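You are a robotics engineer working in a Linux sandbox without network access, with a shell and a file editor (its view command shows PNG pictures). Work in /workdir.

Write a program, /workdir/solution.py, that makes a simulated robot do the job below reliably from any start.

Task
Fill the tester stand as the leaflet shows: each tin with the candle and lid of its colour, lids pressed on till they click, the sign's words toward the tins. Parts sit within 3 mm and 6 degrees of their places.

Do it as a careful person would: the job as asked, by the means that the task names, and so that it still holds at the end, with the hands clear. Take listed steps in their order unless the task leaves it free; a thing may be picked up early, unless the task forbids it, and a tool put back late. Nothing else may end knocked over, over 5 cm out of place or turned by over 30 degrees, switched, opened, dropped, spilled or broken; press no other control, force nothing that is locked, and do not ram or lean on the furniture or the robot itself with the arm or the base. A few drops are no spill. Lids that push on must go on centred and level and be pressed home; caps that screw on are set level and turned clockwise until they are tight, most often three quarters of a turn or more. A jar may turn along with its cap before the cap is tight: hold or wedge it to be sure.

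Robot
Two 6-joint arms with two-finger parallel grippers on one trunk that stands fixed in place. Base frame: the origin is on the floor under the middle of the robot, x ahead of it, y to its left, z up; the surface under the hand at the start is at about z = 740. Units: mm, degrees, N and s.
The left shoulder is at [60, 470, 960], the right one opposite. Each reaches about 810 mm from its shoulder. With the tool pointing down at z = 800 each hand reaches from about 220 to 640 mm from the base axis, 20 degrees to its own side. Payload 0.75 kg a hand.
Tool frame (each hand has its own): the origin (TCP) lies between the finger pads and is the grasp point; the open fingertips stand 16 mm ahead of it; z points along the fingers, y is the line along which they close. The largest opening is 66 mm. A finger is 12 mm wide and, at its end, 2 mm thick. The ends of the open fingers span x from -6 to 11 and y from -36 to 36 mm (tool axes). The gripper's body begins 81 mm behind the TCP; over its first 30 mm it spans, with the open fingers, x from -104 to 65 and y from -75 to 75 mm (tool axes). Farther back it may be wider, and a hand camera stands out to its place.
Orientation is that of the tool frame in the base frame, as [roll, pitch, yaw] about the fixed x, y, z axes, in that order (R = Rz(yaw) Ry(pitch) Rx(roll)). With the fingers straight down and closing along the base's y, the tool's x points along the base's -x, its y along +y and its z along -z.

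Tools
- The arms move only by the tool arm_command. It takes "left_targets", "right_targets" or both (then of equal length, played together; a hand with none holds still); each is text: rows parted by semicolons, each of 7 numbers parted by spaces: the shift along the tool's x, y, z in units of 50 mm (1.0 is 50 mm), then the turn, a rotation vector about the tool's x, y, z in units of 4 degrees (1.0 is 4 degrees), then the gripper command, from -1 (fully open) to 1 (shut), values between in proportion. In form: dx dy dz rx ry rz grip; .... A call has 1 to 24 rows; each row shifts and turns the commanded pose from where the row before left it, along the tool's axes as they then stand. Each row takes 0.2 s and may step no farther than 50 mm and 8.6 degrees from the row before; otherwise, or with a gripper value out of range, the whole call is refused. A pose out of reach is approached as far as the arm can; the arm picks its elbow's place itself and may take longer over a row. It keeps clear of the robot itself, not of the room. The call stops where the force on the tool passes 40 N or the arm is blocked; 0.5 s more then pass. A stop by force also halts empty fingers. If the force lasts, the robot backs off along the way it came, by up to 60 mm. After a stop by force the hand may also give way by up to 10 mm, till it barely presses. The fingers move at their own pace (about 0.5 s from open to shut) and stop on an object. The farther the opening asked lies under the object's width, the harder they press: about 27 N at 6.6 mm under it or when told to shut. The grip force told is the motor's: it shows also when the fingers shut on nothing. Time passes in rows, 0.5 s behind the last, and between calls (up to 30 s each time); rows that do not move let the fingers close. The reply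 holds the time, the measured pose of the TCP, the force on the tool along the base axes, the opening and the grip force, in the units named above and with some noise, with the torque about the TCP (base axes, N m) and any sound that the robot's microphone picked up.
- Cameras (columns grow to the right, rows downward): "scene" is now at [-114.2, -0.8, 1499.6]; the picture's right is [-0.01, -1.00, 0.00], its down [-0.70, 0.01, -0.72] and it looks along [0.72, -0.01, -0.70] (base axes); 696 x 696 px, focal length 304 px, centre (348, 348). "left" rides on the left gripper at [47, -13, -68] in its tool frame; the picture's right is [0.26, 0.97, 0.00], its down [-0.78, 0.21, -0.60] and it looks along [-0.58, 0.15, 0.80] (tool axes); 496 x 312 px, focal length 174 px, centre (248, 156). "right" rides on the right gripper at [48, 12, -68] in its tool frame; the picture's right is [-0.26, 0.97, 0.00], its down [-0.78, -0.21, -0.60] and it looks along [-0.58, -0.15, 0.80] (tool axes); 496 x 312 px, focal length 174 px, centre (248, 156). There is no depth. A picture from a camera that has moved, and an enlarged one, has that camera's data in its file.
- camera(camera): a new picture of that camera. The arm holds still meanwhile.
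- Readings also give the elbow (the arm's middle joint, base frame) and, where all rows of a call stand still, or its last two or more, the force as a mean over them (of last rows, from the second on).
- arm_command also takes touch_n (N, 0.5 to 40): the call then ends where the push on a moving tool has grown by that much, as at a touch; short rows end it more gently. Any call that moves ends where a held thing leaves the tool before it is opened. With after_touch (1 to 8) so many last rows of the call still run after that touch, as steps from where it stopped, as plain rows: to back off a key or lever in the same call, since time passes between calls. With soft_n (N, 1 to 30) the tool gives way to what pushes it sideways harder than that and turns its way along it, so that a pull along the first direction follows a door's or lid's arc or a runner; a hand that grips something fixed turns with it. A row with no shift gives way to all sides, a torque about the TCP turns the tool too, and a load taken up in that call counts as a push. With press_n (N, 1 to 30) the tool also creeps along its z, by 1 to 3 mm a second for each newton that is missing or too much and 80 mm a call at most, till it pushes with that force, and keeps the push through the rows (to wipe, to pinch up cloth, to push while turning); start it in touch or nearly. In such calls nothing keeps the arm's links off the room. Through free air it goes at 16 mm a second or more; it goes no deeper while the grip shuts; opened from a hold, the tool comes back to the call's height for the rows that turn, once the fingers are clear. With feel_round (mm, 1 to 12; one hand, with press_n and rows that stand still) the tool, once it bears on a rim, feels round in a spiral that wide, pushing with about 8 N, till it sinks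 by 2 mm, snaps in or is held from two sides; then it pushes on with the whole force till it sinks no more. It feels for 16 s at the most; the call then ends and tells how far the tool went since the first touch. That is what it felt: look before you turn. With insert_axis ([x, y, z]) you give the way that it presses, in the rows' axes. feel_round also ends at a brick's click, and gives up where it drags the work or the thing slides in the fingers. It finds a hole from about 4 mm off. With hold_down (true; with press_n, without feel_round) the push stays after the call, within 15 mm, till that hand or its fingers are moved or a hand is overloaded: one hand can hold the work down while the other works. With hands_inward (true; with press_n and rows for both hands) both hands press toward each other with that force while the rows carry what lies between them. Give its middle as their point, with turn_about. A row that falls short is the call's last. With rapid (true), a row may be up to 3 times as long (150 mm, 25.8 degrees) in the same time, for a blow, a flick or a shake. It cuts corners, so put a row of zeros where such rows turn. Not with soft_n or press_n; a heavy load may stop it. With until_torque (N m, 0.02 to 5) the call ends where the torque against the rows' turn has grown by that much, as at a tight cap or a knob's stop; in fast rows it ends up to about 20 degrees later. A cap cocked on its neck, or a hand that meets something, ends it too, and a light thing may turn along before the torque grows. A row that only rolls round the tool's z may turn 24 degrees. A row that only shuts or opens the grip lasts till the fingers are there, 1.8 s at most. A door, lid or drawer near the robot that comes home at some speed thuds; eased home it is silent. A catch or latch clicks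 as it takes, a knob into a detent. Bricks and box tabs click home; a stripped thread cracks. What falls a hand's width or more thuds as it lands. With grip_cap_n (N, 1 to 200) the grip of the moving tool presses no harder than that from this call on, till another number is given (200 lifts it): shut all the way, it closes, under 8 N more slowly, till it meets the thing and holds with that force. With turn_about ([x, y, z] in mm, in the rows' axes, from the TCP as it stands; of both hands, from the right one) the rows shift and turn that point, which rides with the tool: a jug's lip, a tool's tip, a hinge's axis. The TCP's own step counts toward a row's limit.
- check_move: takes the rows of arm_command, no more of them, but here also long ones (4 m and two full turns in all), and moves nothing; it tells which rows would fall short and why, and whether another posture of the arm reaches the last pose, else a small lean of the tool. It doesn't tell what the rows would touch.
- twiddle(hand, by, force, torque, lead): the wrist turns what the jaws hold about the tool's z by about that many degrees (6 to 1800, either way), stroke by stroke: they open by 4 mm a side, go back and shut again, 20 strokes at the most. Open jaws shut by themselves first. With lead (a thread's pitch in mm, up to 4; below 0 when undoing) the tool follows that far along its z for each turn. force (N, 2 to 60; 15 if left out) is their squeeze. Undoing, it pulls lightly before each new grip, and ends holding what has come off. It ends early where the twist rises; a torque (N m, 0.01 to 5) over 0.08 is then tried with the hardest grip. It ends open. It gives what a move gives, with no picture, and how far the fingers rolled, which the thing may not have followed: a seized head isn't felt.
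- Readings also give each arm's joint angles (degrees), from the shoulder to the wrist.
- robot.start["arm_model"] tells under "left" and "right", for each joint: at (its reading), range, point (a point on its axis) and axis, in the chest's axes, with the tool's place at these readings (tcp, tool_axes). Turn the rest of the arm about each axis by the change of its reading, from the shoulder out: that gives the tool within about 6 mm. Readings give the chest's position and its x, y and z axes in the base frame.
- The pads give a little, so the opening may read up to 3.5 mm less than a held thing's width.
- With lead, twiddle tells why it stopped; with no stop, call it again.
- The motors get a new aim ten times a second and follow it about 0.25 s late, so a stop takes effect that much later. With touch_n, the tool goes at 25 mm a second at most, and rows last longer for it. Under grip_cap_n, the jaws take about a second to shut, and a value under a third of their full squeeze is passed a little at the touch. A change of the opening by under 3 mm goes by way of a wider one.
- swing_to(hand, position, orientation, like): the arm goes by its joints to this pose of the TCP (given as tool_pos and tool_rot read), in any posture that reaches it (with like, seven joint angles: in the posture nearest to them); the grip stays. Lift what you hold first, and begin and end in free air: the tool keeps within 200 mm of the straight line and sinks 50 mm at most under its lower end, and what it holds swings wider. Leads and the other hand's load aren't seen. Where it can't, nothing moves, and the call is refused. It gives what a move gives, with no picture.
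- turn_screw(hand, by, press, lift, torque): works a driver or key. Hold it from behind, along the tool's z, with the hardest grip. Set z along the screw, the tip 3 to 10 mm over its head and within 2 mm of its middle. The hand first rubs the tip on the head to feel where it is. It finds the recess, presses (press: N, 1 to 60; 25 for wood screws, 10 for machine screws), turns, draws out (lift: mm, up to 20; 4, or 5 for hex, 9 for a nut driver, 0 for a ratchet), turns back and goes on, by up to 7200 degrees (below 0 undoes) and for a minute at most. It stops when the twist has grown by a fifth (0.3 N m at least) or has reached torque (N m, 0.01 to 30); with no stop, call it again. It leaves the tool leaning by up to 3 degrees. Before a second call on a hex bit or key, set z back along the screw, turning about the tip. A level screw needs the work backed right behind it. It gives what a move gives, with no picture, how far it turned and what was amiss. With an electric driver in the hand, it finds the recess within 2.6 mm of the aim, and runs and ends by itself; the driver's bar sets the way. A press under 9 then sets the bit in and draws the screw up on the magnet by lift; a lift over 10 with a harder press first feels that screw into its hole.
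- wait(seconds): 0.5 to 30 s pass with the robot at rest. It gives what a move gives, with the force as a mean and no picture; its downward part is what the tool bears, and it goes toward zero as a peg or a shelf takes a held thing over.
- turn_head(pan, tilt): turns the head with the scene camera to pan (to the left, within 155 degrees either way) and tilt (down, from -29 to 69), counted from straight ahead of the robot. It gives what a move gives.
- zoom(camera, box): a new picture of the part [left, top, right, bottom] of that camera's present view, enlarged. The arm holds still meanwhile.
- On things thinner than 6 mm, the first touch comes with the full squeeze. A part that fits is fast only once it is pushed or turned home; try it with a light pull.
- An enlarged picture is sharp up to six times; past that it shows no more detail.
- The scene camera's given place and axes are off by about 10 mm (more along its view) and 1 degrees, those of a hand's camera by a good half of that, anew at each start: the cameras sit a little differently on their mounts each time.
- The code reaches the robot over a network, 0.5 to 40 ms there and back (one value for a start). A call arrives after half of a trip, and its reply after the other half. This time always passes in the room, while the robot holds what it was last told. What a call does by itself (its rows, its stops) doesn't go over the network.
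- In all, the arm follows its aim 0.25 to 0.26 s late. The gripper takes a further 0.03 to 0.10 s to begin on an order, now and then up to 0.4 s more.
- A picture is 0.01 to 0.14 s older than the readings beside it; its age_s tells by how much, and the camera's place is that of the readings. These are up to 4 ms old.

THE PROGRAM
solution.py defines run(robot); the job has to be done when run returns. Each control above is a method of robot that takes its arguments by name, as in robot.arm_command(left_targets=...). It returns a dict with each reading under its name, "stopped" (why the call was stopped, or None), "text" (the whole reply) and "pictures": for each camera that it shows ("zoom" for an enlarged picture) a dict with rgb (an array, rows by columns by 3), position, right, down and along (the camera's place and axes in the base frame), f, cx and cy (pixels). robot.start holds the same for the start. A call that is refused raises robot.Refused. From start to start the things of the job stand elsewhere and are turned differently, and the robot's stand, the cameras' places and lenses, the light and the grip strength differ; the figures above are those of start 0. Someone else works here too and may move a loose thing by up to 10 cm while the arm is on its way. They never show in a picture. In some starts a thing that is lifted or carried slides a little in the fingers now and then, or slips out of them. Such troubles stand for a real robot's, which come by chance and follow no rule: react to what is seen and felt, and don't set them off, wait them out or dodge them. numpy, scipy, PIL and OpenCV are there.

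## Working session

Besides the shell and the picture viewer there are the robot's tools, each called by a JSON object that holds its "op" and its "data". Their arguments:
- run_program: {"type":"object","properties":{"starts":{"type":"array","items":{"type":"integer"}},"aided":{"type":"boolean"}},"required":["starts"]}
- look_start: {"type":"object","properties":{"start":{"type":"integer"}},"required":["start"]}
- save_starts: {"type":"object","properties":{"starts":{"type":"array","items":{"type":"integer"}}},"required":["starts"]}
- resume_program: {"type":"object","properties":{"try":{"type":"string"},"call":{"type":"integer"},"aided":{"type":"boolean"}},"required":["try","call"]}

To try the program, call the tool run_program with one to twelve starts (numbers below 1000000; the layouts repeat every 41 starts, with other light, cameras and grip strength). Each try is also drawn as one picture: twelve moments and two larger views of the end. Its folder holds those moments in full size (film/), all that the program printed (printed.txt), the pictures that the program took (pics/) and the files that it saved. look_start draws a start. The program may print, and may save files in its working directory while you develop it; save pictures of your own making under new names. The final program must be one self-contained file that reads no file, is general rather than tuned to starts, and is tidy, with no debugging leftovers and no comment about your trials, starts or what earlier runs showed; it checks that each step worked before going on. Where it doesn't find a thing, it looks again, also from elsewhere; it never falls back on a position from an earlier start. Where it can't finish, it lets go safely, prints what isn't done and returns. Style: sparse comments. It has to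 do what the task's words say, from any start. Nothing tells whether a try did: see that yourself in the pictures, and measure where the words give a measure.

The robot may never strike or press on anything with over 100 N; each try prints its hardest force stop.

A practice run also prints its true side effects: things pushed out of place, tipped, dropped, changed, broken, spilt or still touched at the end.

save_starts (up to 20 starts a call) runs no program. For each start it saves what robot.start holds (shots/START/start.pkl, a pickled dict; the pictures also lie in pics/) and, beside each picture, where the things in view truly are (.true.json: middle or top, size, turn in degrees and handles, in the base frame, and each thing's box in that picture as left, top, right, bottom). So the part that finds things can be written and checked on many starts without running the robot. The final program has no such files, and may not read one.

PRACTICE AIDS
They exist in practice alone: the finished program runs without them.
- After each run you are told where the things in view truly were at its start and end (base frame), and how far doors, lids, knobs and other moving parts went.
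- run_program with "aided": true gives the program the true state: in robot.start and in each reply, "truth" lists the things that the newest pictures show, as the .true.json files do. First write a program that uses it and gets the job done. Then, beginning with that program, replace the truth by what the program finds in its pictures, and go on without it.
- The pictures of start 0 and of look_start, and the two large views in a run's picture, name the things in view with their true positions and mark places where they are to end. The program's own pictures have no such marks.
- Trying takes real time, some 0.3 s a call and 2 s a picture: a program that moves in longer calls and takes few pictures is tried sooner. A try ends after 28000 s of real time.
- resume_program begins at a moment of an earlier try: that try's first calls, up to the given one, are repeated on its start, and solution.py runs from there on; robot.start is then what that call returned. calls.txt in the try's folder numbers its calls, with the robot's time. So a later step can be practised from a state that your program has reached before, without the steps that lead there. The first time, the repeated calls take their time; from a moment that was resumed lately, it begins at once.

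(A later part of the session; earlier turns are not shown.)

```bash
cd /workdir; ls; ls runs 2>/dev/null | tail; wc -l src/*; cd dev; python3 st.py 033 60
```

```text
dev
pics
runs
shots
solution.py
src
src_028
start0
029_start13
029_start14
029_start15
029_start17
029_start18
029_start8
033_start42
033_start45
033_start47
033_start48
  120 src/a_base.py
  273 src/b_things.py
  200 src/c_vision.py
  272 src/d_scene.py
  158 src/e_kit.py
  194 src/f_arm.py
  210 src/g_hand.py
  103 src/h_plan.py
  299 src/i_job.py
   59 src/y_debug.py
 1888 total
033_start42 418 calls; like [0.0, 0.54, 0.54] | 29 NOTE DROP pink tin 1.1 [([443.0, -87.0, 779.0], 0)]; 29 SETBACK dropped; 33 found pink tin 0.68 [453. -93. 767.] 0; 33 SETBACK no hand can take the pink tin to its place; 34 SCOUT pink tin; 56 relay purple tin; 94 felt -0.2 -1.4 h2.4; 111 relay green tin; 170 NOTE DROP pink candle 1.0 [([443.0, -86.0, 779.0], 0)]; 170 SETBACK dropped; 173 SCOUT pink candle; 188 look ['0', '0.0']; 188 relay purple candle; 294 NOTE DROP purple lid 0.4 [([413.0, -277.0, 755.0], 0)]; 294 SETBACK dropped; 297 found purple lid 0.95 [ 412. -282. 755.] 0; 342 NOTE DROP green lid 0.8 [([571.0, -85.0, 793.0], 36)]; 342 SETBACK dropped; 345 SCOUT green lid; 347 inspect green lid 0.24; 347 CHECK green lid False [ 0. -0. 0.]; 349 TUMBLED green lid 0.68 [574. -92. 791.] 37; 416 CHECK sign True [ 1.1 -1.4 3.7]
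033_start45 316 calls; like [0.59, 0.59, 0.6] | 29 NOTE DROP pink tin 0.9 [([476.0, 148.0, 779.0], 0)]; 29 SETBACK dropped; 32 found pink tin 0.59 [497. 150. 767.] 0; 32 SETBACK no hand can take the pink tin to its place; 33 SCOUT pink tin; 137 NOTE DROP purple candle 0.9 [([477.0, 80.0, 779.0], 0)]; 137 SETBACK dropped; 141 SCOUT purple candle; 220 NOTE DROP purple lid 0.4 [([498.0, -121.0, 755.0], 0)]; 220 SETBACK dropped; 223 found purple lid 0.92 [ 507. -122. 755.] 0
033_start47 749 calls; like [0.0, 0.0, 0.0] | 14 gone pink tin 0.30851063829787234; 14 found pink tin 0.76 [445. 211. 767.] 0; 34 NOTE DROP pink tin 1.0 [([602.0, 56.0, 779.0], 0)]; 34 SETBACK dropped; 38 found pink tin 0.69 [620. 60. 767.] 0; 38 SETBACK no hand can take the pink tin to its place; 39 SCOUT pink tin; 67 NOTE DROP purple tin 0.5 [([405.0, 109.0, 767.0], 0)]; 67 SETBACK dropped; 71 found purple tin 0.76 [408. 111. 767.] 0; 124 NOTE DROP green tin 1.0 [([499.0, -33.0, 779.0], 0)]; 124 SETBACK dropped; 128 found green tin 0.71 [513. -31. 767.] 0; 128 SETBACK no hand can take the green tin to its place; 129 SCOUT green tin; 153 NOTE DROP pink candle 1.0 [([605.0, 54.0, 806.0], 37)]; 153 SETBACK dropped; 157 SCOUT pink candle; 160 inspect pink candle 0.37; 160 CHECK pink candle False [0. 0. 0.]; 164 TUMBLED pink candle 0.11 [ 688. -449. 751.] 58; 166 TUMBLED pink candle 0 [ 688. -449. 751.] 58; 171 TUMBLED pink candle 0.41 [608. 56. 802.] 36; 171 SETBACK no hand can take the pink candle to its place; 175 SCOUT pink candle; 178 inspect pink candle 0.24; 178 CHECK pink candle False [0. 0. 0.]; 182 TUMBLED pink candle 0.17 [ 684. -449. 755.] 126; 186 TUMBLED pink candle 0.6 [607. 59. 805.] 147; 186 SETBACK no hand can take the pink candle to its place; 190 SCOUT pink candle; 193 inspect pink candle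 0.42; 193 CHECK pink candle False [0. 0. 0.]; 197 TUMBLED pink candle 0.22 [ 711. -461. 719.] 124; 201 TUMBLED pink candle 0.63 [607. 59. 805.] 148; 203 FLIP pink candle 0.24 0.0; 241 SETBACK the pink candle does not go in; 274 relay pink candle; 302 NOTE DROP purple candle 1.0 [([553.0, 10.0, 806.0], 35)]; 302 SETBACK dropped; 306 SCOUT purple candle; 309 inspect purple candle 0.23; 309 CHECK purple candle False [0. 0. 0.]; 311 TUMBLED purple candle 0.33 [559. 19. 800.] 32; 315 look ['0', '0.0']; 315 TUMBLED purple candle 0.31 [603. 557. 764.] 59; 317 TUMBLED purple candle 0.08 [431. 32. 743.] 66; 319 TUMBLED purple candle 0 [431. 32. 743.] 66; 321 TUMBLED purple candle 0.28 [603. 558. 761.] 110; 323 TUMBLED purple candle 0 [603. 558. 761.] 110; 325 TUMBLED purple candle 0.36 [560. -4. 792.] 126; 327 TUMBLED purple candle 0.29 [580. 19. 780.] 40; 331 TUMBLED purple candle 0.62 [556. 19. 800.] 34; 345 held[1 0.4 3.7 -6.8 -3 0.4]0.42; 348 held[0.2 1.1 1.5 -0.8 2 0.6]0.45; 405 NOTE DROP purple lid 0.9 [([537.0, -1.0, 798.0], 47)]; 405 SETBACK dropped; 409 SCOUT purple lid; 412 inspect purple lid 0.3; 412 CHECK purple lid False [0. 0. 0.]
033_start48 522 calls; like [0.0, 0.62, 0.65] | 57 NOTE DROP purple tin 0.4 [([424.0, 219.0, 767.0], 0)]; 57 SETBACK dropped; 60 found purple tin 0.8 [410. 219. 767.] 0; 106 NOTE DROP green tin 1.0 [([473.0, -35.0, 779.0], 0)]; 106 SETBACK dropped; 110 found green tin 0.67 [465. -37. 767.] 0; 110 SETBACK no hand can take the green tin to its place; 111 SCOUT green tin; 138 NOTE DROP pink candle 0.7 [([340.0, 85.0, 788.0], 0)]; 138 SETBACK dropped; 141 found pink candle 0.77 [340. 89. 761.] 0; 180 look ['0', '0.0']; 185 NOTE DROP purple candle 0.2 [([639.0, 293.0, 755.0], 0)]; 185 SETBACK dropped; 188 found purple candle 0.93 [627. 290. 752.]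 0; 199 look ['0', '0.0']; 326 felt 1.4 -0.9 h-1.8; 351 NOTE DROP sign 0.6 [([412.0, -103.0, 760.0], 98)]; 351 SETBACK dropped; 355 SCOUT sign; 358 inspect sign 0.18; 358 CHECK sign False [0. 0. 0.]; 360 TUMBLED sign 0.34 [ 390. -101. 758.] 81; 364 look ['0', '0.0']; 364 TUMBLED sign 0.01 [ 560. -521. 749.] 48; 366 TUMBLED sign 0.16 [410. -44. 732.] 97; 368 TUMBLED sign 0.57 [ 395. -103. 759.] 80; 370 FLIP sign 0.95 -2.27; 371 SETBACK no hand can take the sign to its place; 374 SCOUT sign; 377 inspect sign 0.16; 377 CHECK sign False [0. 0. 0.]; 379 TUMBLED sign 0.48 [ 391. -103. 759.] 97; 379 FLIP sign 0.75 1.26; 379 SETBACK no hand can take the sign to its place; 383 SCOUT sign; 386 inspect sign 0.17; 386 CHECK sign False [ 0. -0. 0.]; 388 TUMBLED sign 0.46 [ 390. -103. 758.] 82; 388 FLIP sign 0.74 -1.28; 388 SETBACK no hand can take the sign to its place; 392 SCOUT sign; 395 inspect sign 0.16; 395 CHECK sign False [ 0. -0. 0.]; 397 TUMBLED sign 0.39 [ 394. -106. 751.] 99; 401 look ['0', '0.0']; 401 TUMBLED sign 0.01 [ 557. -535. 777.] 0; 403 TUMBLED sign 0.22 [371. -44. 781.] 96; 405 TUMBLED sign 0.51 [138. 120. 778.] 74; 410 look ['24', '0.23']; 410 inspect sign 0.3; 410 SETBACK the sign is no longer where it was; 415 SCOUT sign; 418 inspect sign 0.16; 418 CHECK sign False [ 0. -0. 0.]; 420 TUMBLED sign 0.63 [ 392. -104. 755.] 100; 420 FLIP sign 0.76 1.16; 420 SETBACK no hand can take the sign to its place; 424 SCOUT sign; 427 inspect sign 0.25
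```

```bash
cd /workdir; cat src/a_base.py src/b_things.py src/f_arm.py
```

```text
"""Fills the candle tester stand: tins, then candles, then lids, then the sign.

Poses are 4x4 matrices in mm. The kit's parts are tracked by fitting their edges to the pictures,
which also tells where each hand truly is.
"""
import contextlib
import itertools

import cv2
import numpy as np
from scipy.spatial.transform import Rotation

TABLE_Z = 740.0
BOARD_Z = 749.0
BOARD_HALF = np.array([310.0, 130.0])
COLOURS = ('pink', 'purple', 'green')  # left to right on the leaflet, slot at the back
SIZES = {'tin': (26.0, 36.0), 'candle': (23.5, 24.0), 'lid': (28.5, 12.0)}  # radius, height
SEAT_IN_TIN = {'candle': 3.0, 'lid': 26.0}
TIN_WALL = 1.2
LID_FILLET = 1.5
STAND_HALF = (106.0, 50.0)
STAND_TOP = 24.0
CHAMFER = 1.5
POCKETS = {c: np.array([68.0 * (i - 1), -14.0]) for i, c in enumerate(COLOURS)}
POCKET_RADIUS = 26.6
POCKET_FLOOR = 12.0
SLOT_Y = 36.0
SLOT_HALF = (28.6, 2.3)
SLOT_FLOOR = 10.0
SIGN_HALF = (28.0, 2.0)
SIGN_HEIGHT = 70.0
HOLDER_FLOOR, HOLDER_DEPTH = 2.0, 13.0
FULL_GAP = 66.0
PINCH = np.array([4.1, 0.0, 15.0])  # where the toed-in fingertips meet, in the tool frame
EX, EY, EZ = np.eye(3)


class Setback(Exception):
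    """A step did not work out and may be tried again."""


def turn(vector):
    return cv2.Rodrigues(np.radians(np.asarray(vector, float)))[0]


def turn_vector(R):
    return Rotation.from_matrix(R[:3, :3]).as_rotvec(degrees=True)


def pose(p=(0, 0, 0), R=None):
    T = np.eye(4)
    T[:3, 3] = p
    if R is not None:
        T[:3, :3] = R[:3, :3]
    return T


def inv(T):
    return pose(-T[:3, :3].T @ T[:3, 3], T[:3, :3].T)


def apply(T, X):
    return np.asarray(X, float) @ T[:3, :3].T + T[:3, 3]


def shifted(T, d):
    return pose(T[:3, 3] + d, T)


def nudged(T, x):
    return pose(T[:3, 3] + x[:3], turn(x[3:]) @ T[:3, :3])


def offset(A, B):
    """The nudge that takes B to A."""
    return np.r_[A[:3, 3] - B[:3, 3], turn_vector(A[:3, :3] @ B[:3, :3].T)]


def norm(v):
    return np.linalg.norm(v, axis=-1)


def unit(v):
    return v / (np.linalg.norm(v, axis=-1, keepdims=True) + 1e-12)


def angle(a, b):
    return np.degrees(np.arccos(np.clip(unit(a) @ unit(b), -1, 1)))


def align(a, b):
    return turn(unit(np.cross(a, b)) * angle(a, b))


def upright(T):
    return abs(T[2, 2]) > 0.7


def way_up(T):
    return np.sign(T[2, 2]) * T[:3, 2] if upright(T) else EZ


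def spread(shift, twist, R=np.eye(3)):
    """Covariance of a nudge, from its deviations along and about the axes R."""
    C = np.zeros((6, 6))
    for k, s in ((0, shift), (3, twist)):
        C[k:k + 3, k:k + 3] = R[:3, :3] @ np.diag(np.ones(3) * np.square(s)) @ R[:3, :3].T
    return C


def lattice(lo, hi, step):
    return np.array(list(itertools.product(*(np.linspace(a, b, int(abs(b - a) / step) + 2) for a, b in zip(lo, hi)))))


def score_of(entry):
    return entry[0]


def best_first(scored):
    return sorted(scored, key=score_of, reverse=True)
PINK, PURPLE, GREEN, WOOD, GREY, BLACK, DARK, ANY = range(8)
LOST, LOOSE, HELD, SEATED = 'lost', 'loose', 'held', 'seated'


def edge_rows(X, tangent, inward, material, outline=True, shade=0, weight=1.0):
    """Edge samples: point, step to the next one, direction to the inside, and the inside's look."""
    E = np.empty((len(X), 13))
    E[:, :3], E[:, 3:6], E[:, 6:9] = X, tangent, inward
    E[:, 9:] = material, outline, shade, weight
    return E


def segment(a, b, inward, material, step=1.5, **look):
    a, b = np.asarray(a, float), np.asarray(b, float)
    n = max(2, int(norm(b - a) / step))
    return edge_rows(a + (np.arange(n)[:, None] + 0.5) / n * (b - a), (b - a) / n, inward, material, **look)


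def rectangle(centre, u, v, material, **look):
    centre = np.asarray(centre, float)
    return [segment(centre + a - b, centre + a + b, -unit(a), material, **look)
            for a, b in ((u, v), (-u, v), (v, u), (-v, u))]


def spokes(n):
    a = np.arange(n) * 2 * np.pi / n
    return np.c_[np.cos(a), np.sin(a), np.zeros(n)]


RING = spokes(120)
RING_STEP = np.cross(EZ, RING) * 2 * np.pi / len(RING)


def box_sides(lo, hi, eye):
    """The sides of a box's faces: their ends, then the normal and slant of that face and of the next one."""
    centre, half = np.add(hi, lo) / 2, np.subtract(hi, lo) / 2
    faces = [(n, unit(eye - centre - n * half) @ n) for n in (EX, EY, EZ, -EX, -EY, -EZ)]
    for (n, slant), (m, next_slant) in itertools.permutations(faces, 2):
        if slant > max(next_slant, 0) and not n @ m:
            middle, along = centre + (n + m) * half, (1 - np.abs(n + m)) * half
            yield middle - along, middle + along, n, slant, m, next_slant


def box_solid(lo, hi):
    """Convex solids are rows (n, d) of planes, with n.x + d < 0 inside."""
    return np.r_[np.c_[np.eye(3), -np.asarray(hi, float)], np.c_[-np.eye(3), lo]]


def hidden_by(solid, eye, X, margin):
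    start = solid[:, :3] @ eye + solid[:, 3] - margin
    rate = (X - eye) @ solid[:, :3].T
    rate[np.abs(rate) < 1e-9] = 1e-9
    t = -start / rate
    return np.where(rate < 0, t, 0).max(1) < np.where(rate > 0, t, 1).min(1).clip(max=1)


class Thing:
    kind = colour = material = state = carrier = None
    tumbled = clicked = False
    height, likeness = 0.0, 1.0

    def __init__(self, T):
        self.T = T

    @property
    def T(self):
        return self.carrier.T @ self.local if self.carrier else self.local

    @T.setter
    def T(self, T):
        self.local = inv(self.carrier.T) @ T if self.carrier else T

    def moves_with(self, body):
        return self is body or bool(self.carrier and self.carrier.moves_with(body))

    @property
    def p(self):
        return self.T[:3, 3]

    @property
    def axis(self):
        return self.T[:3, 2]

    @property
    def middle(self):
        return self.p + self.axis * self.height / 2

    @property
    def name(self):
        return f'{self.colour} {self.kind}' if self.colour else self.kind

    def centred(self, middle, R):
        return pose(middle, R) @ pose(-self.height / 2 * EZ)

    def distance(self, X):
        return (apply(inv(self.T), X) @ self.solid[:, :3].T + self.solid[:, 3]).max(-1)

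    def hides(self, eye, X, margin=0.0):
        return hidden_by(self.solid, apply(inv(self.T), eye), apply(inv(self.T), X), margin)

    def covers(self, eye, X, margin):
        """Like hides, but what lies in an open tin stays in sight."""
        return self.hides(eye, X, margin)

    def painted(self, eye, X):
        """Which of the rays from eye to X meet the thing's own colour."""
        return self.hides(eye, X)


class Board(Thing):
    kind = 'board'
    solid = box_solid([*-BOARD_HALF, TABLE_Z - BOARD_Z], [*BOARD_HALF, 0])

    def edges(self, eye):
        return rectangle([0, 0, 0], BOARD_HALF[0] * EX, BOARD_HALF[1] * EY, GREY, step=4)


class Round(Thing):
    """A tin, candle or lid; the origin is the middle of its underside."""

    def __init__(self, kind, colour, T):
        super().__init__(T)
        self.kind, self.colour = kind, colour
        self.radius, self.height = SIZES[kind]
        self.material, self.lying_rise = COLOURS.index(colour), self.radius
        self.points = np.vstack([self.radius * spokes(16) + z * EZ for z in (0, self.height)])
        self.solid = np.r_[np.c_[spokes(24), np.full(24, -self.radius)], [[0, 0, 1, -self.height], [0, 0, -1, 0]]]

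    def through_mouth(self, eye, X, margin=0.0):
        eye, X = apply(inv(self.T), eye), apply(inv(self.T), X)
        mouth = eye + (X - eye) * (self.height - eye[2]) / np.minimum(X[:, 2:] - eye[2], -1e-6)
        return (norm(mouth[:, :2]) < self.radius - margin) & (self.kind == 'tin' and eye[2] > self.height)

    def covers(self, eye, X, margin):
        return self.hides(eye, X, margin) & ~(self.through_mouth(eye, X, margin + TIN_WALL) & (self.distance(X) < -2))

    def painted(self, eye, X):
        return self.hides(eye, X) & ~self.through_mouth(eye, X)

    def edges(self, eye):
        r, h, paint = self.radius, self.height, self.material
        near = RING @ eye > r
        top, step = r * RING + h * EZ, r * RING_STEP
        if self.kind == 'lid':
            core = top - LID_FILLET * (RING + EZ)
            ray = eye - core
            top = core + LID_FILLET * unit(np.abs(ray[:, 2:]) * RING + np.abs((ray * RING).sum(1))[:, None] * EZ)
        out = []
        for rim, up, facing in ((top, EZ, eye[2] > h), (r * RING, -EZ, eye[2] < 0)):
            hollow = self.kind == ('tin' if up[2] > 0 else 'lid')
            if not facing:
                out.append(edge_rows(rim, step, -RING - up, paint)[near])
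            elif hollow:
                out.append(edge_rows(rim - TIN_WALL * RING, step, -RING - up, ANY, outline=False, shade=-1, weight=0.4)[~near])
                out.append(edge_rows(rim, step, RING - up, paint)[near])
            else:
                out.append(edge_rows(rim, step, -RING - up, paint)[~near])
                if self.kind == 'candle':
                    out.append(edge_rows(rim, step, up - RING, paint, outline=False, shade=1)[near])
        if norm(eye[:2]) > r:
            for sign in (-1, 1):
                n = turn(sign * np.degrees(np.arccos(r / norm(eye[:2]))) * EZ) @ unit(eye * [1, 1, 0])
                out.append(segment(r * n + EZ, r * n + (h - 1.5) * EZ, -n, paint))
        return out


class Stand(Thing):
    kind, height = 'stand', STAND_TOP
    corners = ([-STAND_HALF[0], -STAND_HALF[1], 2.0], [*STAND_HALF, STAND_TOP])
    solid = box_solid(*corners)

    def markings(self):
        """The labels and the slot, which have the colours of parts."""
        return [Block(self.T @ pose([0, -STAND_HALF[1], 13]), box_solid([-98, 0, -7.5], [98, 1, 7.5]), ANY),
                Block(self.T @ pose([0, SLOT_Y, STAND_TOP]), box_solid([-30, -4, -1], [30, 4, 0]), ANY)]

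    def edges(self, eye):
        out = [segment(a, b, -n - m, WOOD, outline=next_slant <= 0)
               for a, b, n, _, m, next_slant in box_sides(*self.corners, eye) if m[2] >= 0]
        lip = STAND_TOP - CHAMFER
        for paint, (x, y) in enumerate(POCKETS.values()):
            ring, step = POCKET_RADIUS * RING + [x, y, 0], POCKET_RADIUS * RING_STEP
            far = (unit(eye - ring) * RING).sum(1) < -0.15
            out.append(edge_rows(ring + lip * EZ, step, -RING - EZ, WOOD, outline=False, shade=-1)[far])
            floor = ring + POCKET_FLOOR * EZ
            mouth = floor + (eye - floor) * (lip - POCKET_FLOOR) / max(eye[2] - POCKET_FLOOR, 1)
            seen = far & (norm(mouth[:, :2] - [x, y]) < POCKET_RADIUS - 2)
            out.append(edge_rows(floor, step, -RING - EZ, WOOD, outline=False, shade=1, weight=0.4)[seen])
            if eye[1] < -STAND_HALF[1] - 0.25 * norm(eye - [x, -STAND_HALF[1], 13]):
                out += rectangle([x, -STAND_HALF[1], 13], 30 * EX, 7.5 * EZ, paint, weight=0.4)
        centre = np.array([0, SLOT_Y, lip])
        for E in rectangle(centre, SLOT_HALF[0] * EX, SLOT_HALF[1] * EY, ANY, outline=False, shade=-1, weight=0.6):
            low = ((eye - E[:, :3]) * (E[:, 6:9] + EZ)).sum(1) < 0
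            E[low, :3] += CHAMFER * (EZ - E[low, 6:9])
            if abs(eye[1] - SLOT_Y) < 2.5 * (eye[2] - STAND_TOP):
                out.append(E)
        return out


class Sign(Thing):
    """The origin is the middle of its lower edge; the words face along -y."""
    kind = 'sign'
    material = BLACK
    (radius, lying_rise), height = SIGN_HALF, SIGN_HEIGHT
    corners = ([-SIGN_HALF[0], -SIGN_HALF[1], 0], [*SIGN_HALF, SIGN_HEIGHT])
    solid, points = box_solid(*corners), lattice(*corners, 20)

    def painted(self, eye, X):
        lo, hi = self.corners
        return Block(self.T, box_solid(lo + HOLDER_DEPTH * upright(self.T) * EZ, hi)).hides(eye, X)

    def edges(self, eye):
        """Seen at a low slant, a face mirrors the room instead of looking black."""
        out = []
        for a, b, n, slant, m, next_slant in box_sides(*self.corners, eye):
            if slant > 0.3 and next_slant <= 0:
                out.append(segment(a, b, -m, BLACK, shade=-1))
            elif slant > 0.3 and next_slant < 0.25 and m[1]:
                out.append(segment(a, b, -m, BLACK, outline=False, shade=-1, weight=0.6))
            elif next_slant <= 0:
                out.append(segment(a, b, -n - m, ANY, outline=False, shade=-1, weight=0.3))
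        return out


class Block(Thing):
    """Something that only hides things and is in the way."""
    kind = 'block'

    def __init__(self, T, solid, material=None):
        super().__init__(T)
        self.solid, self.material = solid, material

    def edges(self, eye):
        return []


def holder_under(sign):
    return Block(sign.T, box_solid([-36, -12, -HOLDER_FLOOR], [36, 12, HOLDER_DEPTH]))


def finger_section(back, gap, side):
    """A finger's corners that far behind its tip: inner and outer on the -x side, then on the +x side."""
    inner, outer = gap / 2 + 0.1 * back, gap / 2 + 1.95 + 0.437 * back
    lo = -0.74 - 0.361 * back
    xy = [(lo, inner), (lo, outer), (9.1 + 0.26 * back, inner), (8.98 + 0.202 * back, outer)]
    return np.array([(x, side * y, 16 - back) for x, y in xy])


def finger_blocks(T, gap):
    out = []
    for side in (-1, 1):
        wedge = np.array([[0, 0, 1, -16], [0, 0, -1, -45], [-1, 0, 0.361, -6.52], [1, 0, 0.25, -13.1],
                          [0, -side, -0.1, gap / 2 + 1.6], [0, side, 0.437, -gap / 2 - 8.94]])
        ys = sorted((side * (gap / 2 + 4), side * (gap / 2 + 38)))
        out += [Block(T, wedge), Block(T, box_solid([-24, ys[0], -90], [31, ys[1], -37]))]
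    return out


class Fingers(Thing):
    kind = 'fingers'

    def __init__(self, gap):
        super().__init__(pose())
        self.gap = gap

    def edges(self, eye):
        out = []
        for side in (-1, 1):
            tip, a, b, c = (finger_section(back, self.gap, side) for back in (0, 2, 36, 55))
            out += [segment(a[0], c[0], EX + side * EY, BLACK, shade=-1),
                    segment(tip[0] + EX, tip[2] - EX, side * EY - EZ, BLACK, step=1, shade=-1, weight=2),
                    segment(a[3], b[3], -EX - side * EY, BLACK, shade=-1)]
        return out
UPPER_ARM = np.array([59.55, 0.0, 300.0])
FOREARM, WRIST = 300.0, 199.74
CHAIN = ((EZ, 0 * EX), (EY, UPPER_ARM), (EY, FOREARM * EX), (EX, 0 * EX), (EY, 0 * EX), (EX, WRIST * EX))
FLANGE = np.array([[0.0, 0, 1], [0, 1, 0], [-1, 0, 0]])
JOINT_RANGE = np.array([[-120, -40, -59, -150, 14, -165], [120, 67, 70, 150, 122, 165]])
CUBE = lattice([-1] * 3, [1] * 3, 0.17)
ROW_SHIFT, ROW_TURN, MOST_ROWS = 50.0, 4.0, 24


def leaning(heading, lean):
    """The tool pointing down, its tip leaning out toward the heading."""
    return turn(heading * EZ) @ turn(-lean * EY) @ np.diag([-1.0, 1, -1])


def forward(joints):
    """The tool's pose from the shoulder, and its nudge per degree of each joint."""
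    p, R, pivots, axes = np.zeros(3), np.eye(3), [], []
    for a, (axis, link) in zip(joints, CHAIN):
        pivots.append(p)
        axes.append(R @ axis)
        R = R @ turn(a * axis)
        p = p + R @ link
    return pose(p, R @ FLANGE), np.c_[np.radians(np.cross(axes, p - pivots)), axes].T


def inverse(T):
    x, y, z = T[:3, 3] - WRIST * T[:3, 2]
    upper, span, rise = norm(UPPER_ARM), norm([x, y, z]), np.arctan2(z, np.hypot(x, y))
    near, far = (np.arccos(min(1.0, (a * a + span * span - b * b) / (2 * a * span)))
                 for a, b in ((upper, FOREARM), (FOREARM, upper)))
    waist, shoulder, droop = np.degrees([np.arctan2(y, x), np.arccos(UPPER_ARM[0] / upper) - rise - near, far - rise])
    W = turn(-droop * EY) @ turn(-waist * EZ) @ T[:3, :3] @ FLANGE.T
    wrist = np.arctan2(W[1, 0], -W[2, 0]), np.arccos(np.clip(W[0, 0], -1, 1)), np.arctan2(W[0, 1], W[0, 2])
    return np.array([waist, shoulder, droop - shoulder, *np.degrees(wrist)])


def between(A, B, shift, twist):
    """Poses on the straight way from A to B, in steps no longer than shift and twist."""
    x = offset(B, A)
    n = max(1, int(np.ceil(max(norm(x[:3]) / shift, norm(x[3:]) / twist))))
    return [nudged(A, x * (k + 1) / n) for k in range(n)]


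class Arm:
    """Moves a tool to true poses, allowing for errors in the readings and for sticky joints."""

    def __init__(self, robot, side):
        self.robot, self.side = robot, side
        self.shoulder = np.add(robot.start['chest position'], robot.start['arm_model'][side]['point'][1])
        self.errors = np.zeros(15)  # of the joints, the shoulder's place and the tool's seat
        self.doubt = np.diag(np.square([1.5, 1, 1.3, 2.5, 2.5, 4, 12, 12, 3, 1, 1, 1, 0.4, 0.4, 0.4]))
        self.lags = np.array([[-0.12, -2.4, -0.8, -0.2, -0.25, -0.2], [0.12, -0.25, 0.05, 0.2, 0.2, 0.2]])
        self.band = self.lags.copy()
        self.opening, self.sounds, self.joints = FULL_GAP, '', None
        self.read(robot.start)
        self.command = self.joints

    def read(self, reply):
        mirror = 1 if self.side == 'right' else -1
        joints = np.delete(reply[f'{self.side}_joint angles'], 2) * [mirror, 1, 1, mirror, 1, mirror] - 90 * np.eye(6)[2]
        T, J = forward(joints)
        joints += np.linalg.pinv(J[:3]) @ (reply[f'{self.side}_tool_pos'] - self.shoulder - T[:3, 3])
        if self.joints is not None:
            self.doubt[9:, 9:] += spread(0.3, 0.08) * min(norm(joints - self.joints) / 30, 1)
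        self.joints, self.reply = joints, reply
        self.sounds += reply.get('heard') or ''
        self.gap = reply[f'{self.side}_finger_gap']
        self.force = np.array(reply.get(f'{self.side}_mean force', reply[f'{self.side}_ft_force']))

    def seat(self):
        return nudged(pose(), self.errors[9:])

    def pose_at(self, joints):
        return shifted(forward(joints + self.errors[:6])[0], self.shoulder + self.errors[6:9]) @ self.seat()

    def joints_for(self, T):
        return inverse(shifted(T @ inv(self.seat()), -self.shoulder - self.errors[6:9])) - self.errors[:6]

    @property
    def tool(self):
        return self.pose_at(self.joints)

    def sensitivity(self):
        T, J = forward(self.joints + self.errors[:6])
        return np.c_[J, np.eye(6, 3), np.kron(np.eye(2), T[:3, :3])]

    def learn(self, T, cov):
        """Takes in that the tool was seen at T."""
        H = self.sensitivity()
        gain = self.doubt @ H.T @ np.linalg.inv(H @ self.doubt @ H.T + cov)
        before = self.errors
        for _ in range(2):
            self.errors = before + gain @ (offset(T, self.tool) + H @ (self.errors - before))
        self.doubt = self.doubt - gain @ H @ self.doubt
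        self.errors[9:] = offset(self.seat() @ inv(self.tool) @ T, pose())

    def strain(self, T):
        """How awkward a pose is; infinite if it is out of reach."""
        joints = self.joints_for(T)
        room = np.minimum(joints - JOINT_RANGE[0], JOINT_RANGE[1] - joints)
        if room.min() < 0:
            return np.inf
        tight = np.maximum(1 - room / [10, 5, 25, 30, 20, 30], 0)
        return tight ** 2 @ [1, 1, 7, 1, 2, 1] + (joints[3] / 90) ** 2 + (joints[5] / 150) ** 2

    def heading(self, p):
        x, y, _ = p - self.shoulder
        return np.degrees(np.arctan2(y, x))

    def send(self, rows, **options):
        grip = 1 - 2 * self.opening / FULL_GAP
        text = '; '.join(' '.join(f'{v:.5f}' for v in (*x[:3] / ROW_SHIFT, *x[3:] / ROW_TURN, grip)) for x in rows)
        self.read(self.robot.arm_command(**{f'{self.side}_targets': text}, **options))
        trace_call(self, rows)  #DBG

    def drive(self, commands):
        """Plays joint commands. If the robot stops short, it holds the pose that it has reached."""
        poses = [forward(self.command)[0]]
        for joints in commands:
            poses += between(poses[-1], forward(joints)[0], 48, 8.4)
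        at, rows = poses[0], []
        was = self.command, self.joints  #DBG
        for T in poses[1:]:
            rows.append(offset(inv(at) @ T, pose()).round(1))
            at = at @ nudged(pose(), rows[-1])
        for k in range(0, len(rows), MOST_ROWS):
            self.send(rows[k:k + MOST_ROWS])
            if reason := self.reply['stopped']:
                self.stay()
                raise Setback(f'the {self.side} arm stopped: {reason}')
        self.command = inverse(at)
        keep('drive', self.side, *was, list(commands), self.command, self.joints, self.force, self.lags.copy(), sys._getframe(1).f_code.co_name, sys._getframe(2).f_code.co_name, bool(getattr(self, 'held', None)))  #DBG

    def follow(self, path):
        """Goes through true poses. Each joint is commanded ahead by the lag it last showed that way."""
        at, commands, way = self.joints, [self.command], np.full(6, -1)
        for T in path:
            goal = self.joints_for(T)
            moves = np.abs(goal - at) > [0.02, 0.03, 0.03, 0.12, 0.08, 0.3]
            way, at = np.where(moves, goal > at, way), np.where(moves, goal, at)
            commands.append(np.where(moves, goal + self.lags[way, range(6)], commands[-1]))
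        self.drive(commands[1:])
        lag = self.command - self.joints
        surprise = (way >= 0) * (lag - self.lags[way, range(6)])
        self.band = np.sort([*(self.lags + 0.5 * surprise), lag], 0)[::2]
        self.lags[way, range(6)] += 0.3 * surprise
        trace_follow(self, path[-1], way)  #DBG

    def line(self, T, step=20.0):
        self.follow(between(self.tool, T, step, 6))

    def creep(self, point, goal, free=True):
        """Brings a point of the tool to a goal nearby. A command that only shifts is followed most finely,
        and a joint stays put while its lag is within its band."""
        J, before = self.sensitivity()[:, :6], self.joints
        wrist = -np.linalg.solve(J[3:, 3:], J[3:, :3])
        effect = J[:3].T + np.cross(np.radians(J[3:].T), self.tool[:3, :3] @ point)
        wanted, best = goal - apply(self.tool, point), np.zeros(3)
        for size in (2.4, 0.5, 0.1):
            steps = best + size * CUBE
            lag = self.command - self.joints + np.c_[steps, steps @ wrist.T]
            turns = lag - lag.clip(*self.band)
            cost = (turns @ effect - wanted) ** 2 @ [1, 1, 0.4] + 0.2 * (turns[:, 2] != 0) + 0.1 * norm(steps) ** 2
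            best = steps[cost.argmin()]
        A = forward(self.command)[0]
        B = shifted(A, apply(forward(self.command + [*best, 0, 0, 0])[0], -WRIST * EZ) - apply(A, -WRIST * EZ))
        self.drive([inverse(T) for T in between(A, B, 5, 6)])
        if free:
            lag, turned = self.command - self.joints, self.joints - before
            self.band += 0.5 * (lag - self.band) * [turned < -0.08, turned > 0.08]
            self.band = np.sort([*self.band, lag], 0)[::2]
        trace_follow(self, self.tool, [-1] * 6)  #DBG

    def feel_in(self, way):
        """Lets the robot feel round for an opening and push on into it."""
        axis = way @ forward(self.command)[0][:3, :3]
        self.send([np.zeros(6)] * 2, press_n=4, feel_round=3, insert_axis=axis.tolist())
        self.stay()

    def grip(self, opening):
        self.opening = min(opening, FULL_GAP)
        self.send([np.zeros(6)] * 3)

    def swing(self, T):
        """Goes to a pose as read, which also makes the command known."""
        self.command = inverse(shifted(T, -self.shoulder))
        orientation = Rotation.from_matrix(T[:3, :3]).as_euler('xyz', degrees=True)
        self.read(self.robot.swing_to(hand=self.side, position=T[:3, 3].tolist(), orientation=orientation.tolist()))
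        trace_follow(self, self.tool, [-1] * 6)  #DBG

    def stay(self):
        """After the robot has moved or stopped by itself, commands the pose that it has reached."""
        with contextlib.suppress(self.robot.Refused):
            self.swing(shifted(forward(self.joints)[0], self.shoulder))
```

```bash
cd /workdir; cat src/g_hand.py src/h_plan.py
```

```text
HAND_BODY = np.vstack([lattice(lo, hi, 30) for lo, hi in (([-24, -72, -111], [35, 72, -45]),
                                                          ([35, -40, -111], [65, 40, -68]),
                                                          ([-104, -25, -124], [-58, 25, -85]))])


def hand_points(gap):
    """Points on the hand, and the room that each should keep."""
    fingers = np.vstack([finger_section(back, gap, side) for back in (0, 6, 12, 20, 30, 45) for side in (-1, 1)])
    return np.r_[fingers, HAND_BODY], np.r_[np.zeros(len(fingers)), np.full(len(HAND_BODY), 5.0)]


def width_across(part, grasp):
    """The part's width between the fingers."""
    return 2 * np.abs(grasp[:2, 1]) @ SIGN_HALF if part.kind == 'sign' else 2 * part.radius


def clearance(X, margin, obstacles):
    return (np.min([X[..., 2] - TABLE_Z] + [t.distance(X) for t in obstacles], 0) - margin).min()


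class Hand(Arm):
    """An arm with its gripper and camera."""

    def __init__(self, robot, side):
        super().__init__(robot, side)
        self.kit = self.held = self.held_width = self.in_hand = None
        self.calibrated = False
        view = View(robot.start['pictures'][side])
        self.mount = inv(self.tool) @ view.T
        self.home = pose([300, np.sign(self.shoulder[1]) * 600, 1000], leaning(0, 0))

    def picture(self):
        return View(self.robot.camera(camera=self.side)['pictures'][self.side])

    def screens(self):
        """Blocks that cover the hand and the forearm."""
        tool = self.tool
        wrist, elbow = apply(tool, -WRIST * EZ), np.array(self.reply[f'{self.side}_elbow'])
        return [Block(tool, box_solid([-108, -80, -230], [70, 80, -40])),
                Block(tool, box_solid([-30, -62, -45], [35, 62, 18 + (self.held.height if self.held else 0)])),
                Block(pose(elbow, align(EZ, wrist - elbow)), box_solid([-50, -50, -60], [50, 50, 340]))]

    def calibrate(self):
        """Finds how the camera sits from the fingers, and the arm's errors from looks at the board."""
        heading = self.heading(self.kit.board.p)
        out = turn(heading * EZ) @ EX
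        nominal, mounts, shots = self.mount, [], []
        for reach, z, twist, lean in ((330, 940, 0, -5), (400, 900, 35, 5), (430, 900, -35, 15)):
            self.line(pose([*(self.shoulder + reach * out)[:2], z], leaning(heading + twist, lean)), 40)
            view = self.picture()
            view.T, fingers = nominal, Fingers(self.gap)
            fit = search(view, [fingers], [], {view: spread([4, 4, 7], 0.5, nominal)})
            note('mount', offset(view.T, nominal), fit.share)  #DBG
            mounts.append((fit.share.get(fingers, 0), view.T))
            self.mount = best_first(mounts)[0][1]
            self.locate(view)
        self.calibrated = True

    def blockers(self, tool):
        load = [Block(tool @ self.in_hand, self.held.solid)] if self.held else []
        return self.kit.obstacles() + finger_blocks(tool, self.gap) + load

    def locate(self, view, target=None):
        """Finds the tool's true pose from the picture, and the target's."""
        kit = self.kit
        view.T = self.tool @ self.mount
        things = kit.landmarks()
        before = {t: t.T for t in things[1:] if not t.carrier}
        H = self.sensitivity()
        cov = H @ self.doubt @ H.T + spread(0.7, 0.2)
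        if np.trace(cov[3:, 3:]) > 1:
            search(view, things, self.blockers(self.tool), {view: cov})
        free = {view: cov, **{t: kit.play(t, 3.0 if t is target else 1.0) for t in before}}
        fit = refine(view, things, self.blockers(view.T @ inv(self.mount)), free, (6, 4, 2, 2))
        seen, good = view.T @ inv(self.mount), fit.total() > 40 and fit.overall() > 0.35
        note('  look', self.side[0], offset(seen, self.tool).round(1), fit.total(), round(fit.overall(), 2), *([target.name, offset(target.T, before[target]).round(1), fit.count.get(target), round(fit.share.get(target, 0), 2)] if target else []))  #DBG
        trace_picture(view, [fit, getattr(view, 'held_fit', None)], self.side[0])  #DBG
        for thing, T in before.items():
            if not (thing is target and good and fit.found(thing)):
                thing.T = T
        if good:
            self.learn(seen, 4 * fit.cov[view] + spread(0.2, 0.06))
        view.T = self.tool @ self.mount
        return fit if good else Fit()

    def see_held(self, view):
        """Finds how the held part sits in the fingers; a poor fit is no reason to think that it has slid."""
        part, world, fingers = self.held, self.held.T, finger_blocks(pose(), self.gap)
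        view.T, part.T = self.mount, self.in_hand
        results = [(refine(view, [part], fingers, {part: spread(0.001, 0.001)}, (2,)).merit(part), self.in_hand)]
        for scale, method in ((0.2, refine), (1, refine), (3, search)):
            if method is refine or best_first(results)[0][0] < 0.7:
                part.T, free = self.in_hand, {part: spread([3 * scale, 0.5, 3 * scale], [scale, 5 * scale, 0.7])}
                merit = method(view, [part], fingers, free, (8, 5, 3, 2)).merit(part)
                results.append((merit - 0.05 * scale + (0.06 if merit > 0.75 else -0.1), part.T))
        merit, T = best_first(results)[0]
        note('  held', offset(T, self.in_hand).round(1), [round(r[0], 2) for r in results])  #DBG
        part.T = T; view.held_fit = refine(view, [part], fingers, {part: spread(0.001, 0.001)}, (2,))  #DBG
        keep('held', view.rgb, view.T, view.f, view.centre, part.kind, part.colour, self.in_hand, T, self.tool, self.gap, self.kit.stand.T)  #DBG
        part.T = world
        if merit < 0.25:
            raise Setback(f'the {part.name} is not in sight between the fingers')
        self.in_hand = T

    def look(self, target=None):
        view = self.picture()
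        if self.held:
            self.check_grip()
            self.see_held(view)
        return view, self.locate(view, target)

    def inspect(self, view, part, guesses):
        """Sets the part to the best fit from some poses with their covariances; the first ones are preferred."""
        before, blockers, results = part.T, self.blockers(self.tool), []
        for part.T, cov in guesses:
            merit = refine(view, [part], blockers, {part: cov}, (8, 5, 3, 2)).merit(part)
            results.append((min(merit, 0.85) - 0.08 * bool(results), part.T))
        if best_first(results)[0][0] < 0.6:
            part.T = before
            fit = search(view, [part], blockers, {part: spread(10, 10)}, (8, 5, 3, 2))
            results.append((fit.merit(part) - 0.25, part.T))
        merit, T = best_first(results)[0]
        note('  inspect', part.name, offset(T, before).round(1), [round(r[0], 2) for r in results], 'z', T[2, 3].round(1), 'tilt', angle(T[:3, 2], EZ).round(1))  #DBG
        keep('inspect', view.rgb, view.T, view.f, view.centre, part.kind, part.colour, part.state, T, self.tool, self.gap, self.kit.stand.T)  #DBG
        part.T = T if merit > 0.45 else before
        return merit > 0.45

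    def grips(self):
        return self.gap > max(0.6 * self.held_width - 3, 1.0)

    def check_grip(self):
        if not self.grips():
            raise Setback(f'the {self.held.name} is not in the fingers')

    def outline(self):
        X, margin = hand_points(self.gap)
        if not self.held:
            return X, margin
        load = apply(self.in_hand, self.held.points)
        return np.r_[X, load], np.r_[margin, np.zeros(len(load))]

    def glide(self, A, B):
        """A straight way for the tool along which the joints turn evenly."""
        a, b = self.joints_for(A), self.joints_for(B)
        n = int(max(norm(A[:3, 3] - B[:3, 3]) / 30, np.abs(b - a).max() / 5)) + 2
        shares = 0.5 - 0.5 * np.cos(np.linspace(0, np.pi, n + 1))
        return [pose(A[:3, 3] + s * (B - A)[:3, 3], self.pose_at(a + s * (b - a))) for s in shares]

    def travel(self, T):
        """Goes up, across and down to T, as low as the things on the way allow."""
        start, (X, margin) = self.tool, self.outline()
        routes = []
        for z in np.arange(min(start[2, 3], T[2, 3]), 1040, 12):
            A, B = (shifted(P, max(z - P[2, 3], least) * EZ) for P, least in ((start, 0), (T, 15)))
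            across = self.glide(A, B)
            swept = np.array([apply(P, X) for P in across])
            room = min(clearance(swept, margin, self.kit.obstacles()), swept[..., 2].min() - BOARD_Z - 33)
            routes.append((min(room, 18) - 0.02 * z, between(start, A, 15, 6)[:-1] + across + between(B, T, 12, 6)))
            if room > 18:
                break
        self.follow(best_first(routes)[0][1])

    def facing(self, p, distance):
        """An easy pose in free air with the fingers pointing at p from that far, and its strain."""
        (X, margin), obstacles, poses = hand_points(FULL_GAP), self.kit.obstacles(), []
        for lean in range(0, 60, 5):
            T = pose(p, leaning(self.heading(p), lean)) @ pose(-PINCH - distance * EZ)
            free = clearance(apply(T, X), margin, obstacles) > 12
            poses.append((self.strain(T) + ((lean - 10) / 22) ** 2 if free else np.inf, T))
        return min(poses, key=score_of)

    def leave_plane(self, T):
        """Steps aside if the camera would see the xz plane of T edge on."""
        y = apply(inv(T) @ self.tool, self.mount[:3, 3])[1]
        poses = [shifted(self.tool, (side - y) * T[:3, 1] + 10 * EZ) for side in (-60, 60)]
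        goal = min(poses, key=self.strain)
        if abs(y) < 45 and self.strain(goal) < np.inf:
            self.opening = FULL_GAP
            self.line(goal, 12)

    def miss(self, aim, point):
        """How far a point of the tool lies beside aim's z axis, and how high on it."""
        x, y, height = apply(inv(aim) @ self.tool, point)
        self.rt = (apply(self.tool, point) - apply(aim, height * EZ)) @ turn(self.joints[0] * EZ)  #DBG
        return np.hypot(x, y), height

    def line_up(self, aim, point, height, tolerance, step=4.0):
        """Comes down aim's z axis to that height, and tells whether the point is on the axis."""
        for _ in range(9):
            aside, now = self.miss(aim, point)
            note('     line_up r %.1f t %.1f h %.1f' % (*self.rt[:2], now - height))  #DBG
            if now < height + 1.2 and aside < tolerance:
                return True
            self.creep(point, apply(aim, max(min(height, now), now - step) * EZ))
        return False

    def lower(self, aim, point, floor, push):
        """Goes down aim's z axis to the floor, a click or about that many newtons. Returns the height."""
        asked = height = self.miss(aim, point)[1]
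        idle = self.force
        while height > floor + 0.7 and 'snap' not in self.sounds:
            asked = min(asked, height) - np.clip(height - floor, 1.5, 3.5)
            self.creep(point, apply(aim, asked * EZ), free=False)
            height = self.miss(aim, point)[1]
            note('     lower r %.1f t %.1f h %.1f asked %.1f F %.1f' % (*self.rt[:2], height, asked, (self.force - idle) @ aim[:3, 2]))  #DBG
            if height - asked + (self.force - idle) @ aim[:3, 2] > 2 * push:
                break
        if height > asked + 2:
            self.creep(point, apply(self.tool, point), free=False)
        return height
GRIP_DEPTH = {'tin': 14.0, 'candle': 10.0, 'lid': 7.5, 'sign': 17.0}
LEANS = (0, 10, 17, 24, 30, 35, 40, 45, 50, 55, 60, 65, 78, 90, 102, 115, 125, 130, 135, 140, 150, 165)
CANDLE_DROP = 22.0


def grasp_on(part, heading, lean):
    """The tool's pose in the part's frame. The sign is pinched on the side that the hand comes from."""
    x, y, _ = -leaning(heading, lean)[:, 2] * (part.kind == 'sign')
    point = [16 * x, 4 * y * abs(np.cos(np.radians(lean))), part.height - GRIP_DEPTH[part.kind]]
    return pose(point, leaning(heading, lean)) @ pose(-PINCH)


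class Planner:
    """Chooses the hand and its poses for taking a part to a place."""

    def __init__(self, kit, hands, part):
        self.kit, self.hands, self.part = kit, hands, part
        self.obstacles = kit.obstacles([part])
        held = [(hand, inv(hand.in_hand), 0) for hand in hands if hand.held]
        headings = range(0, 360, 90 if part.kind == 'sign' else 360)
        self.holds = held + [(hand, grasp_on(part, heading, sense * lean), heading % 180 > 0)
                             for hand, heading, lean, sense in itertools.product(hands, headings, LEANS, (1, -1))]

    def spins(self, hand, T, grasp):
        """The grasps that are as good as this one, since the part is round."""
        if self.part.kind == 'sign':
            return [grasp]
        x, y, _ = np.cross(EZ, T[:3, 3] - hand.shoulder if upright(T) else T[:3, 2]) @ T[:3, :3]
        square = np.degrees(np.arctan2(y, x) - np.arctan2(grasp[1, 1], grasp[0, 1]))
        return [pose(R=turn((square + a) * EZ)) @ grasp for a in range(0, 360, 12 if upright(T) else 180)]

    def crowding(self, T, grasp, extra):
        X, margin = hand_points(min(width_across(self.part, grasp) + extra, FULL_GAP))
        X = apply(T @ grasp, X)
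        room = clearance(np.array([X + 3 * way_up(T), X + 25 * way_up(T)]), margin, self.obstacles)
        return 3 * max(1 - room / 6, 0) ** 2 if room > 0.5 else np.inf

    def awkwardness(self, hand, T, grasp):
        up = way_up(T) @ (T @ grasp)[:3, :3]
        if up[2] > -0.35:
            return np.inf
        lean = angle(up, -EZ)
        strain = max(hand.strain(shifted(T @ grasp, h * way_up(T))) for h in (0, 35))
        return strain + ((lean - 12) / 31) ** 2 + (up[0] > 0) * lean / 40

    def best_spin(self, hand, T, grasp, extra):
        best = np.inf, grasp
        for cost, g in sorted(((self.awkwardness(hand, T, g), g) for g in self.spins(hand, T, grasp)), key=score_of):
            if cost < best[0]:
                best = min(best, (cost + self.crowding(T, g, extra), g), key=score_of)
        return best

    def costs(self, T, extra):
        """What each hold costs with the part at T and the fingers that much wider."""
        return np.array([self.best_spin(hand, T, grasp, extra)[0] + penalty for hand, grasp, penalty in self.holds])

    def free_spots(self):
        """Poses at which the part can be set down, and what each costs; both hands reach the first ones best."""
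        kit, part, sign = self.kit, self.part, self.part.kind == 'sign'
        X = apply(kit.board.T, lattice([*(40 - BOARD_HALF), 0], [*(BOARD_HALF - 40), 0], 12)[::2])
        room = np.min([t.distance(X + 6 * EZ) for t in self.obstacles[1:]], 0) - (45 if sign else part.radius)
        far = np.max([norm(X - hand.shoulder) for hand in self.hands], 0)
        spots = []
        for k in np.argsort(far - 2 * np.minimum(room, 40)):
            if room[k] > 12 and all(norm(X[k] - p) > 40 for p in spots):
                spots.append(X[k])
        lying = [(9, part.centred(p + part.lying_rise * EZ, turn(yaw * EZ) @ turn(tip * EX)))
                 for p in spots[:4] for yaw in range(0, 360, 30) for tip in (90, -90)[:1 + sign]]
        if sign:
            return [(5, kit.holder.T @ pose(R=turn(a * EZ))) for a in (0, 180) if kit.holder] + lying
        return [(3, pose(p)) for p in spots[:4]] + lying

    def way_down(self):
        """Returns the grasp and the spot for setting the held part down."""
        hand, held, _ = self.holds[0]
        for _, spot in self.free_spots():
            cost, grasp = self.best_spin(hand, spot, held, 6)
            if cost < np.inf:
                return grasp, spot
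        raise Setback(f'there is nowhere to set the {self.part.name} down')

    def first_leg(self):
        """Returns the hand, the grasp as it is at either end, and a spot to set the part down at
        if it can't go straight to its place; or None if there is no way."""
        part = self.part
        goal = self.kit.place_of(part)[0] @ pose((part.kind == 'candle') * CANDLE_DROP * EZ)
        taking = np.where(range(len(self.holds)), np.inf, 0) if part.state == HELD else self.costs(part.T, 20)
        onward, stops = self.costs(goal, 6), np.full(len(self.holds), -1)
        spots, there = self.free_spots(), {}
        for k, (extra, spot) in 2 * list(enumerate(spots)):
            if extra + 1 + taking.min() < (taking + onward).min():
                if k not in there:
                    there[k] = self.costs(spot, 20)
                via = there[k] + extra + (there[k] + onward).min()
                onward, stops = np.minimum(via, onward), np.where(via < onward, k, stops)
        best = (taking + onward).argmin()
        self.total = (taking + onward)[best]  #DBG
        if (taking + onward)[best] == np.inf:
            return None
        hand, grasp, _ = self.holds[best]
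        spot = spots[stops[best]][1] if stops[best] >= 0 else None
        take = self.best_spin(hand, part.T, grasp, 20)[1]
        return hand, take, self.best_spin(hand, goal if spot is None else spot, grasp, 6)[1], spot
```

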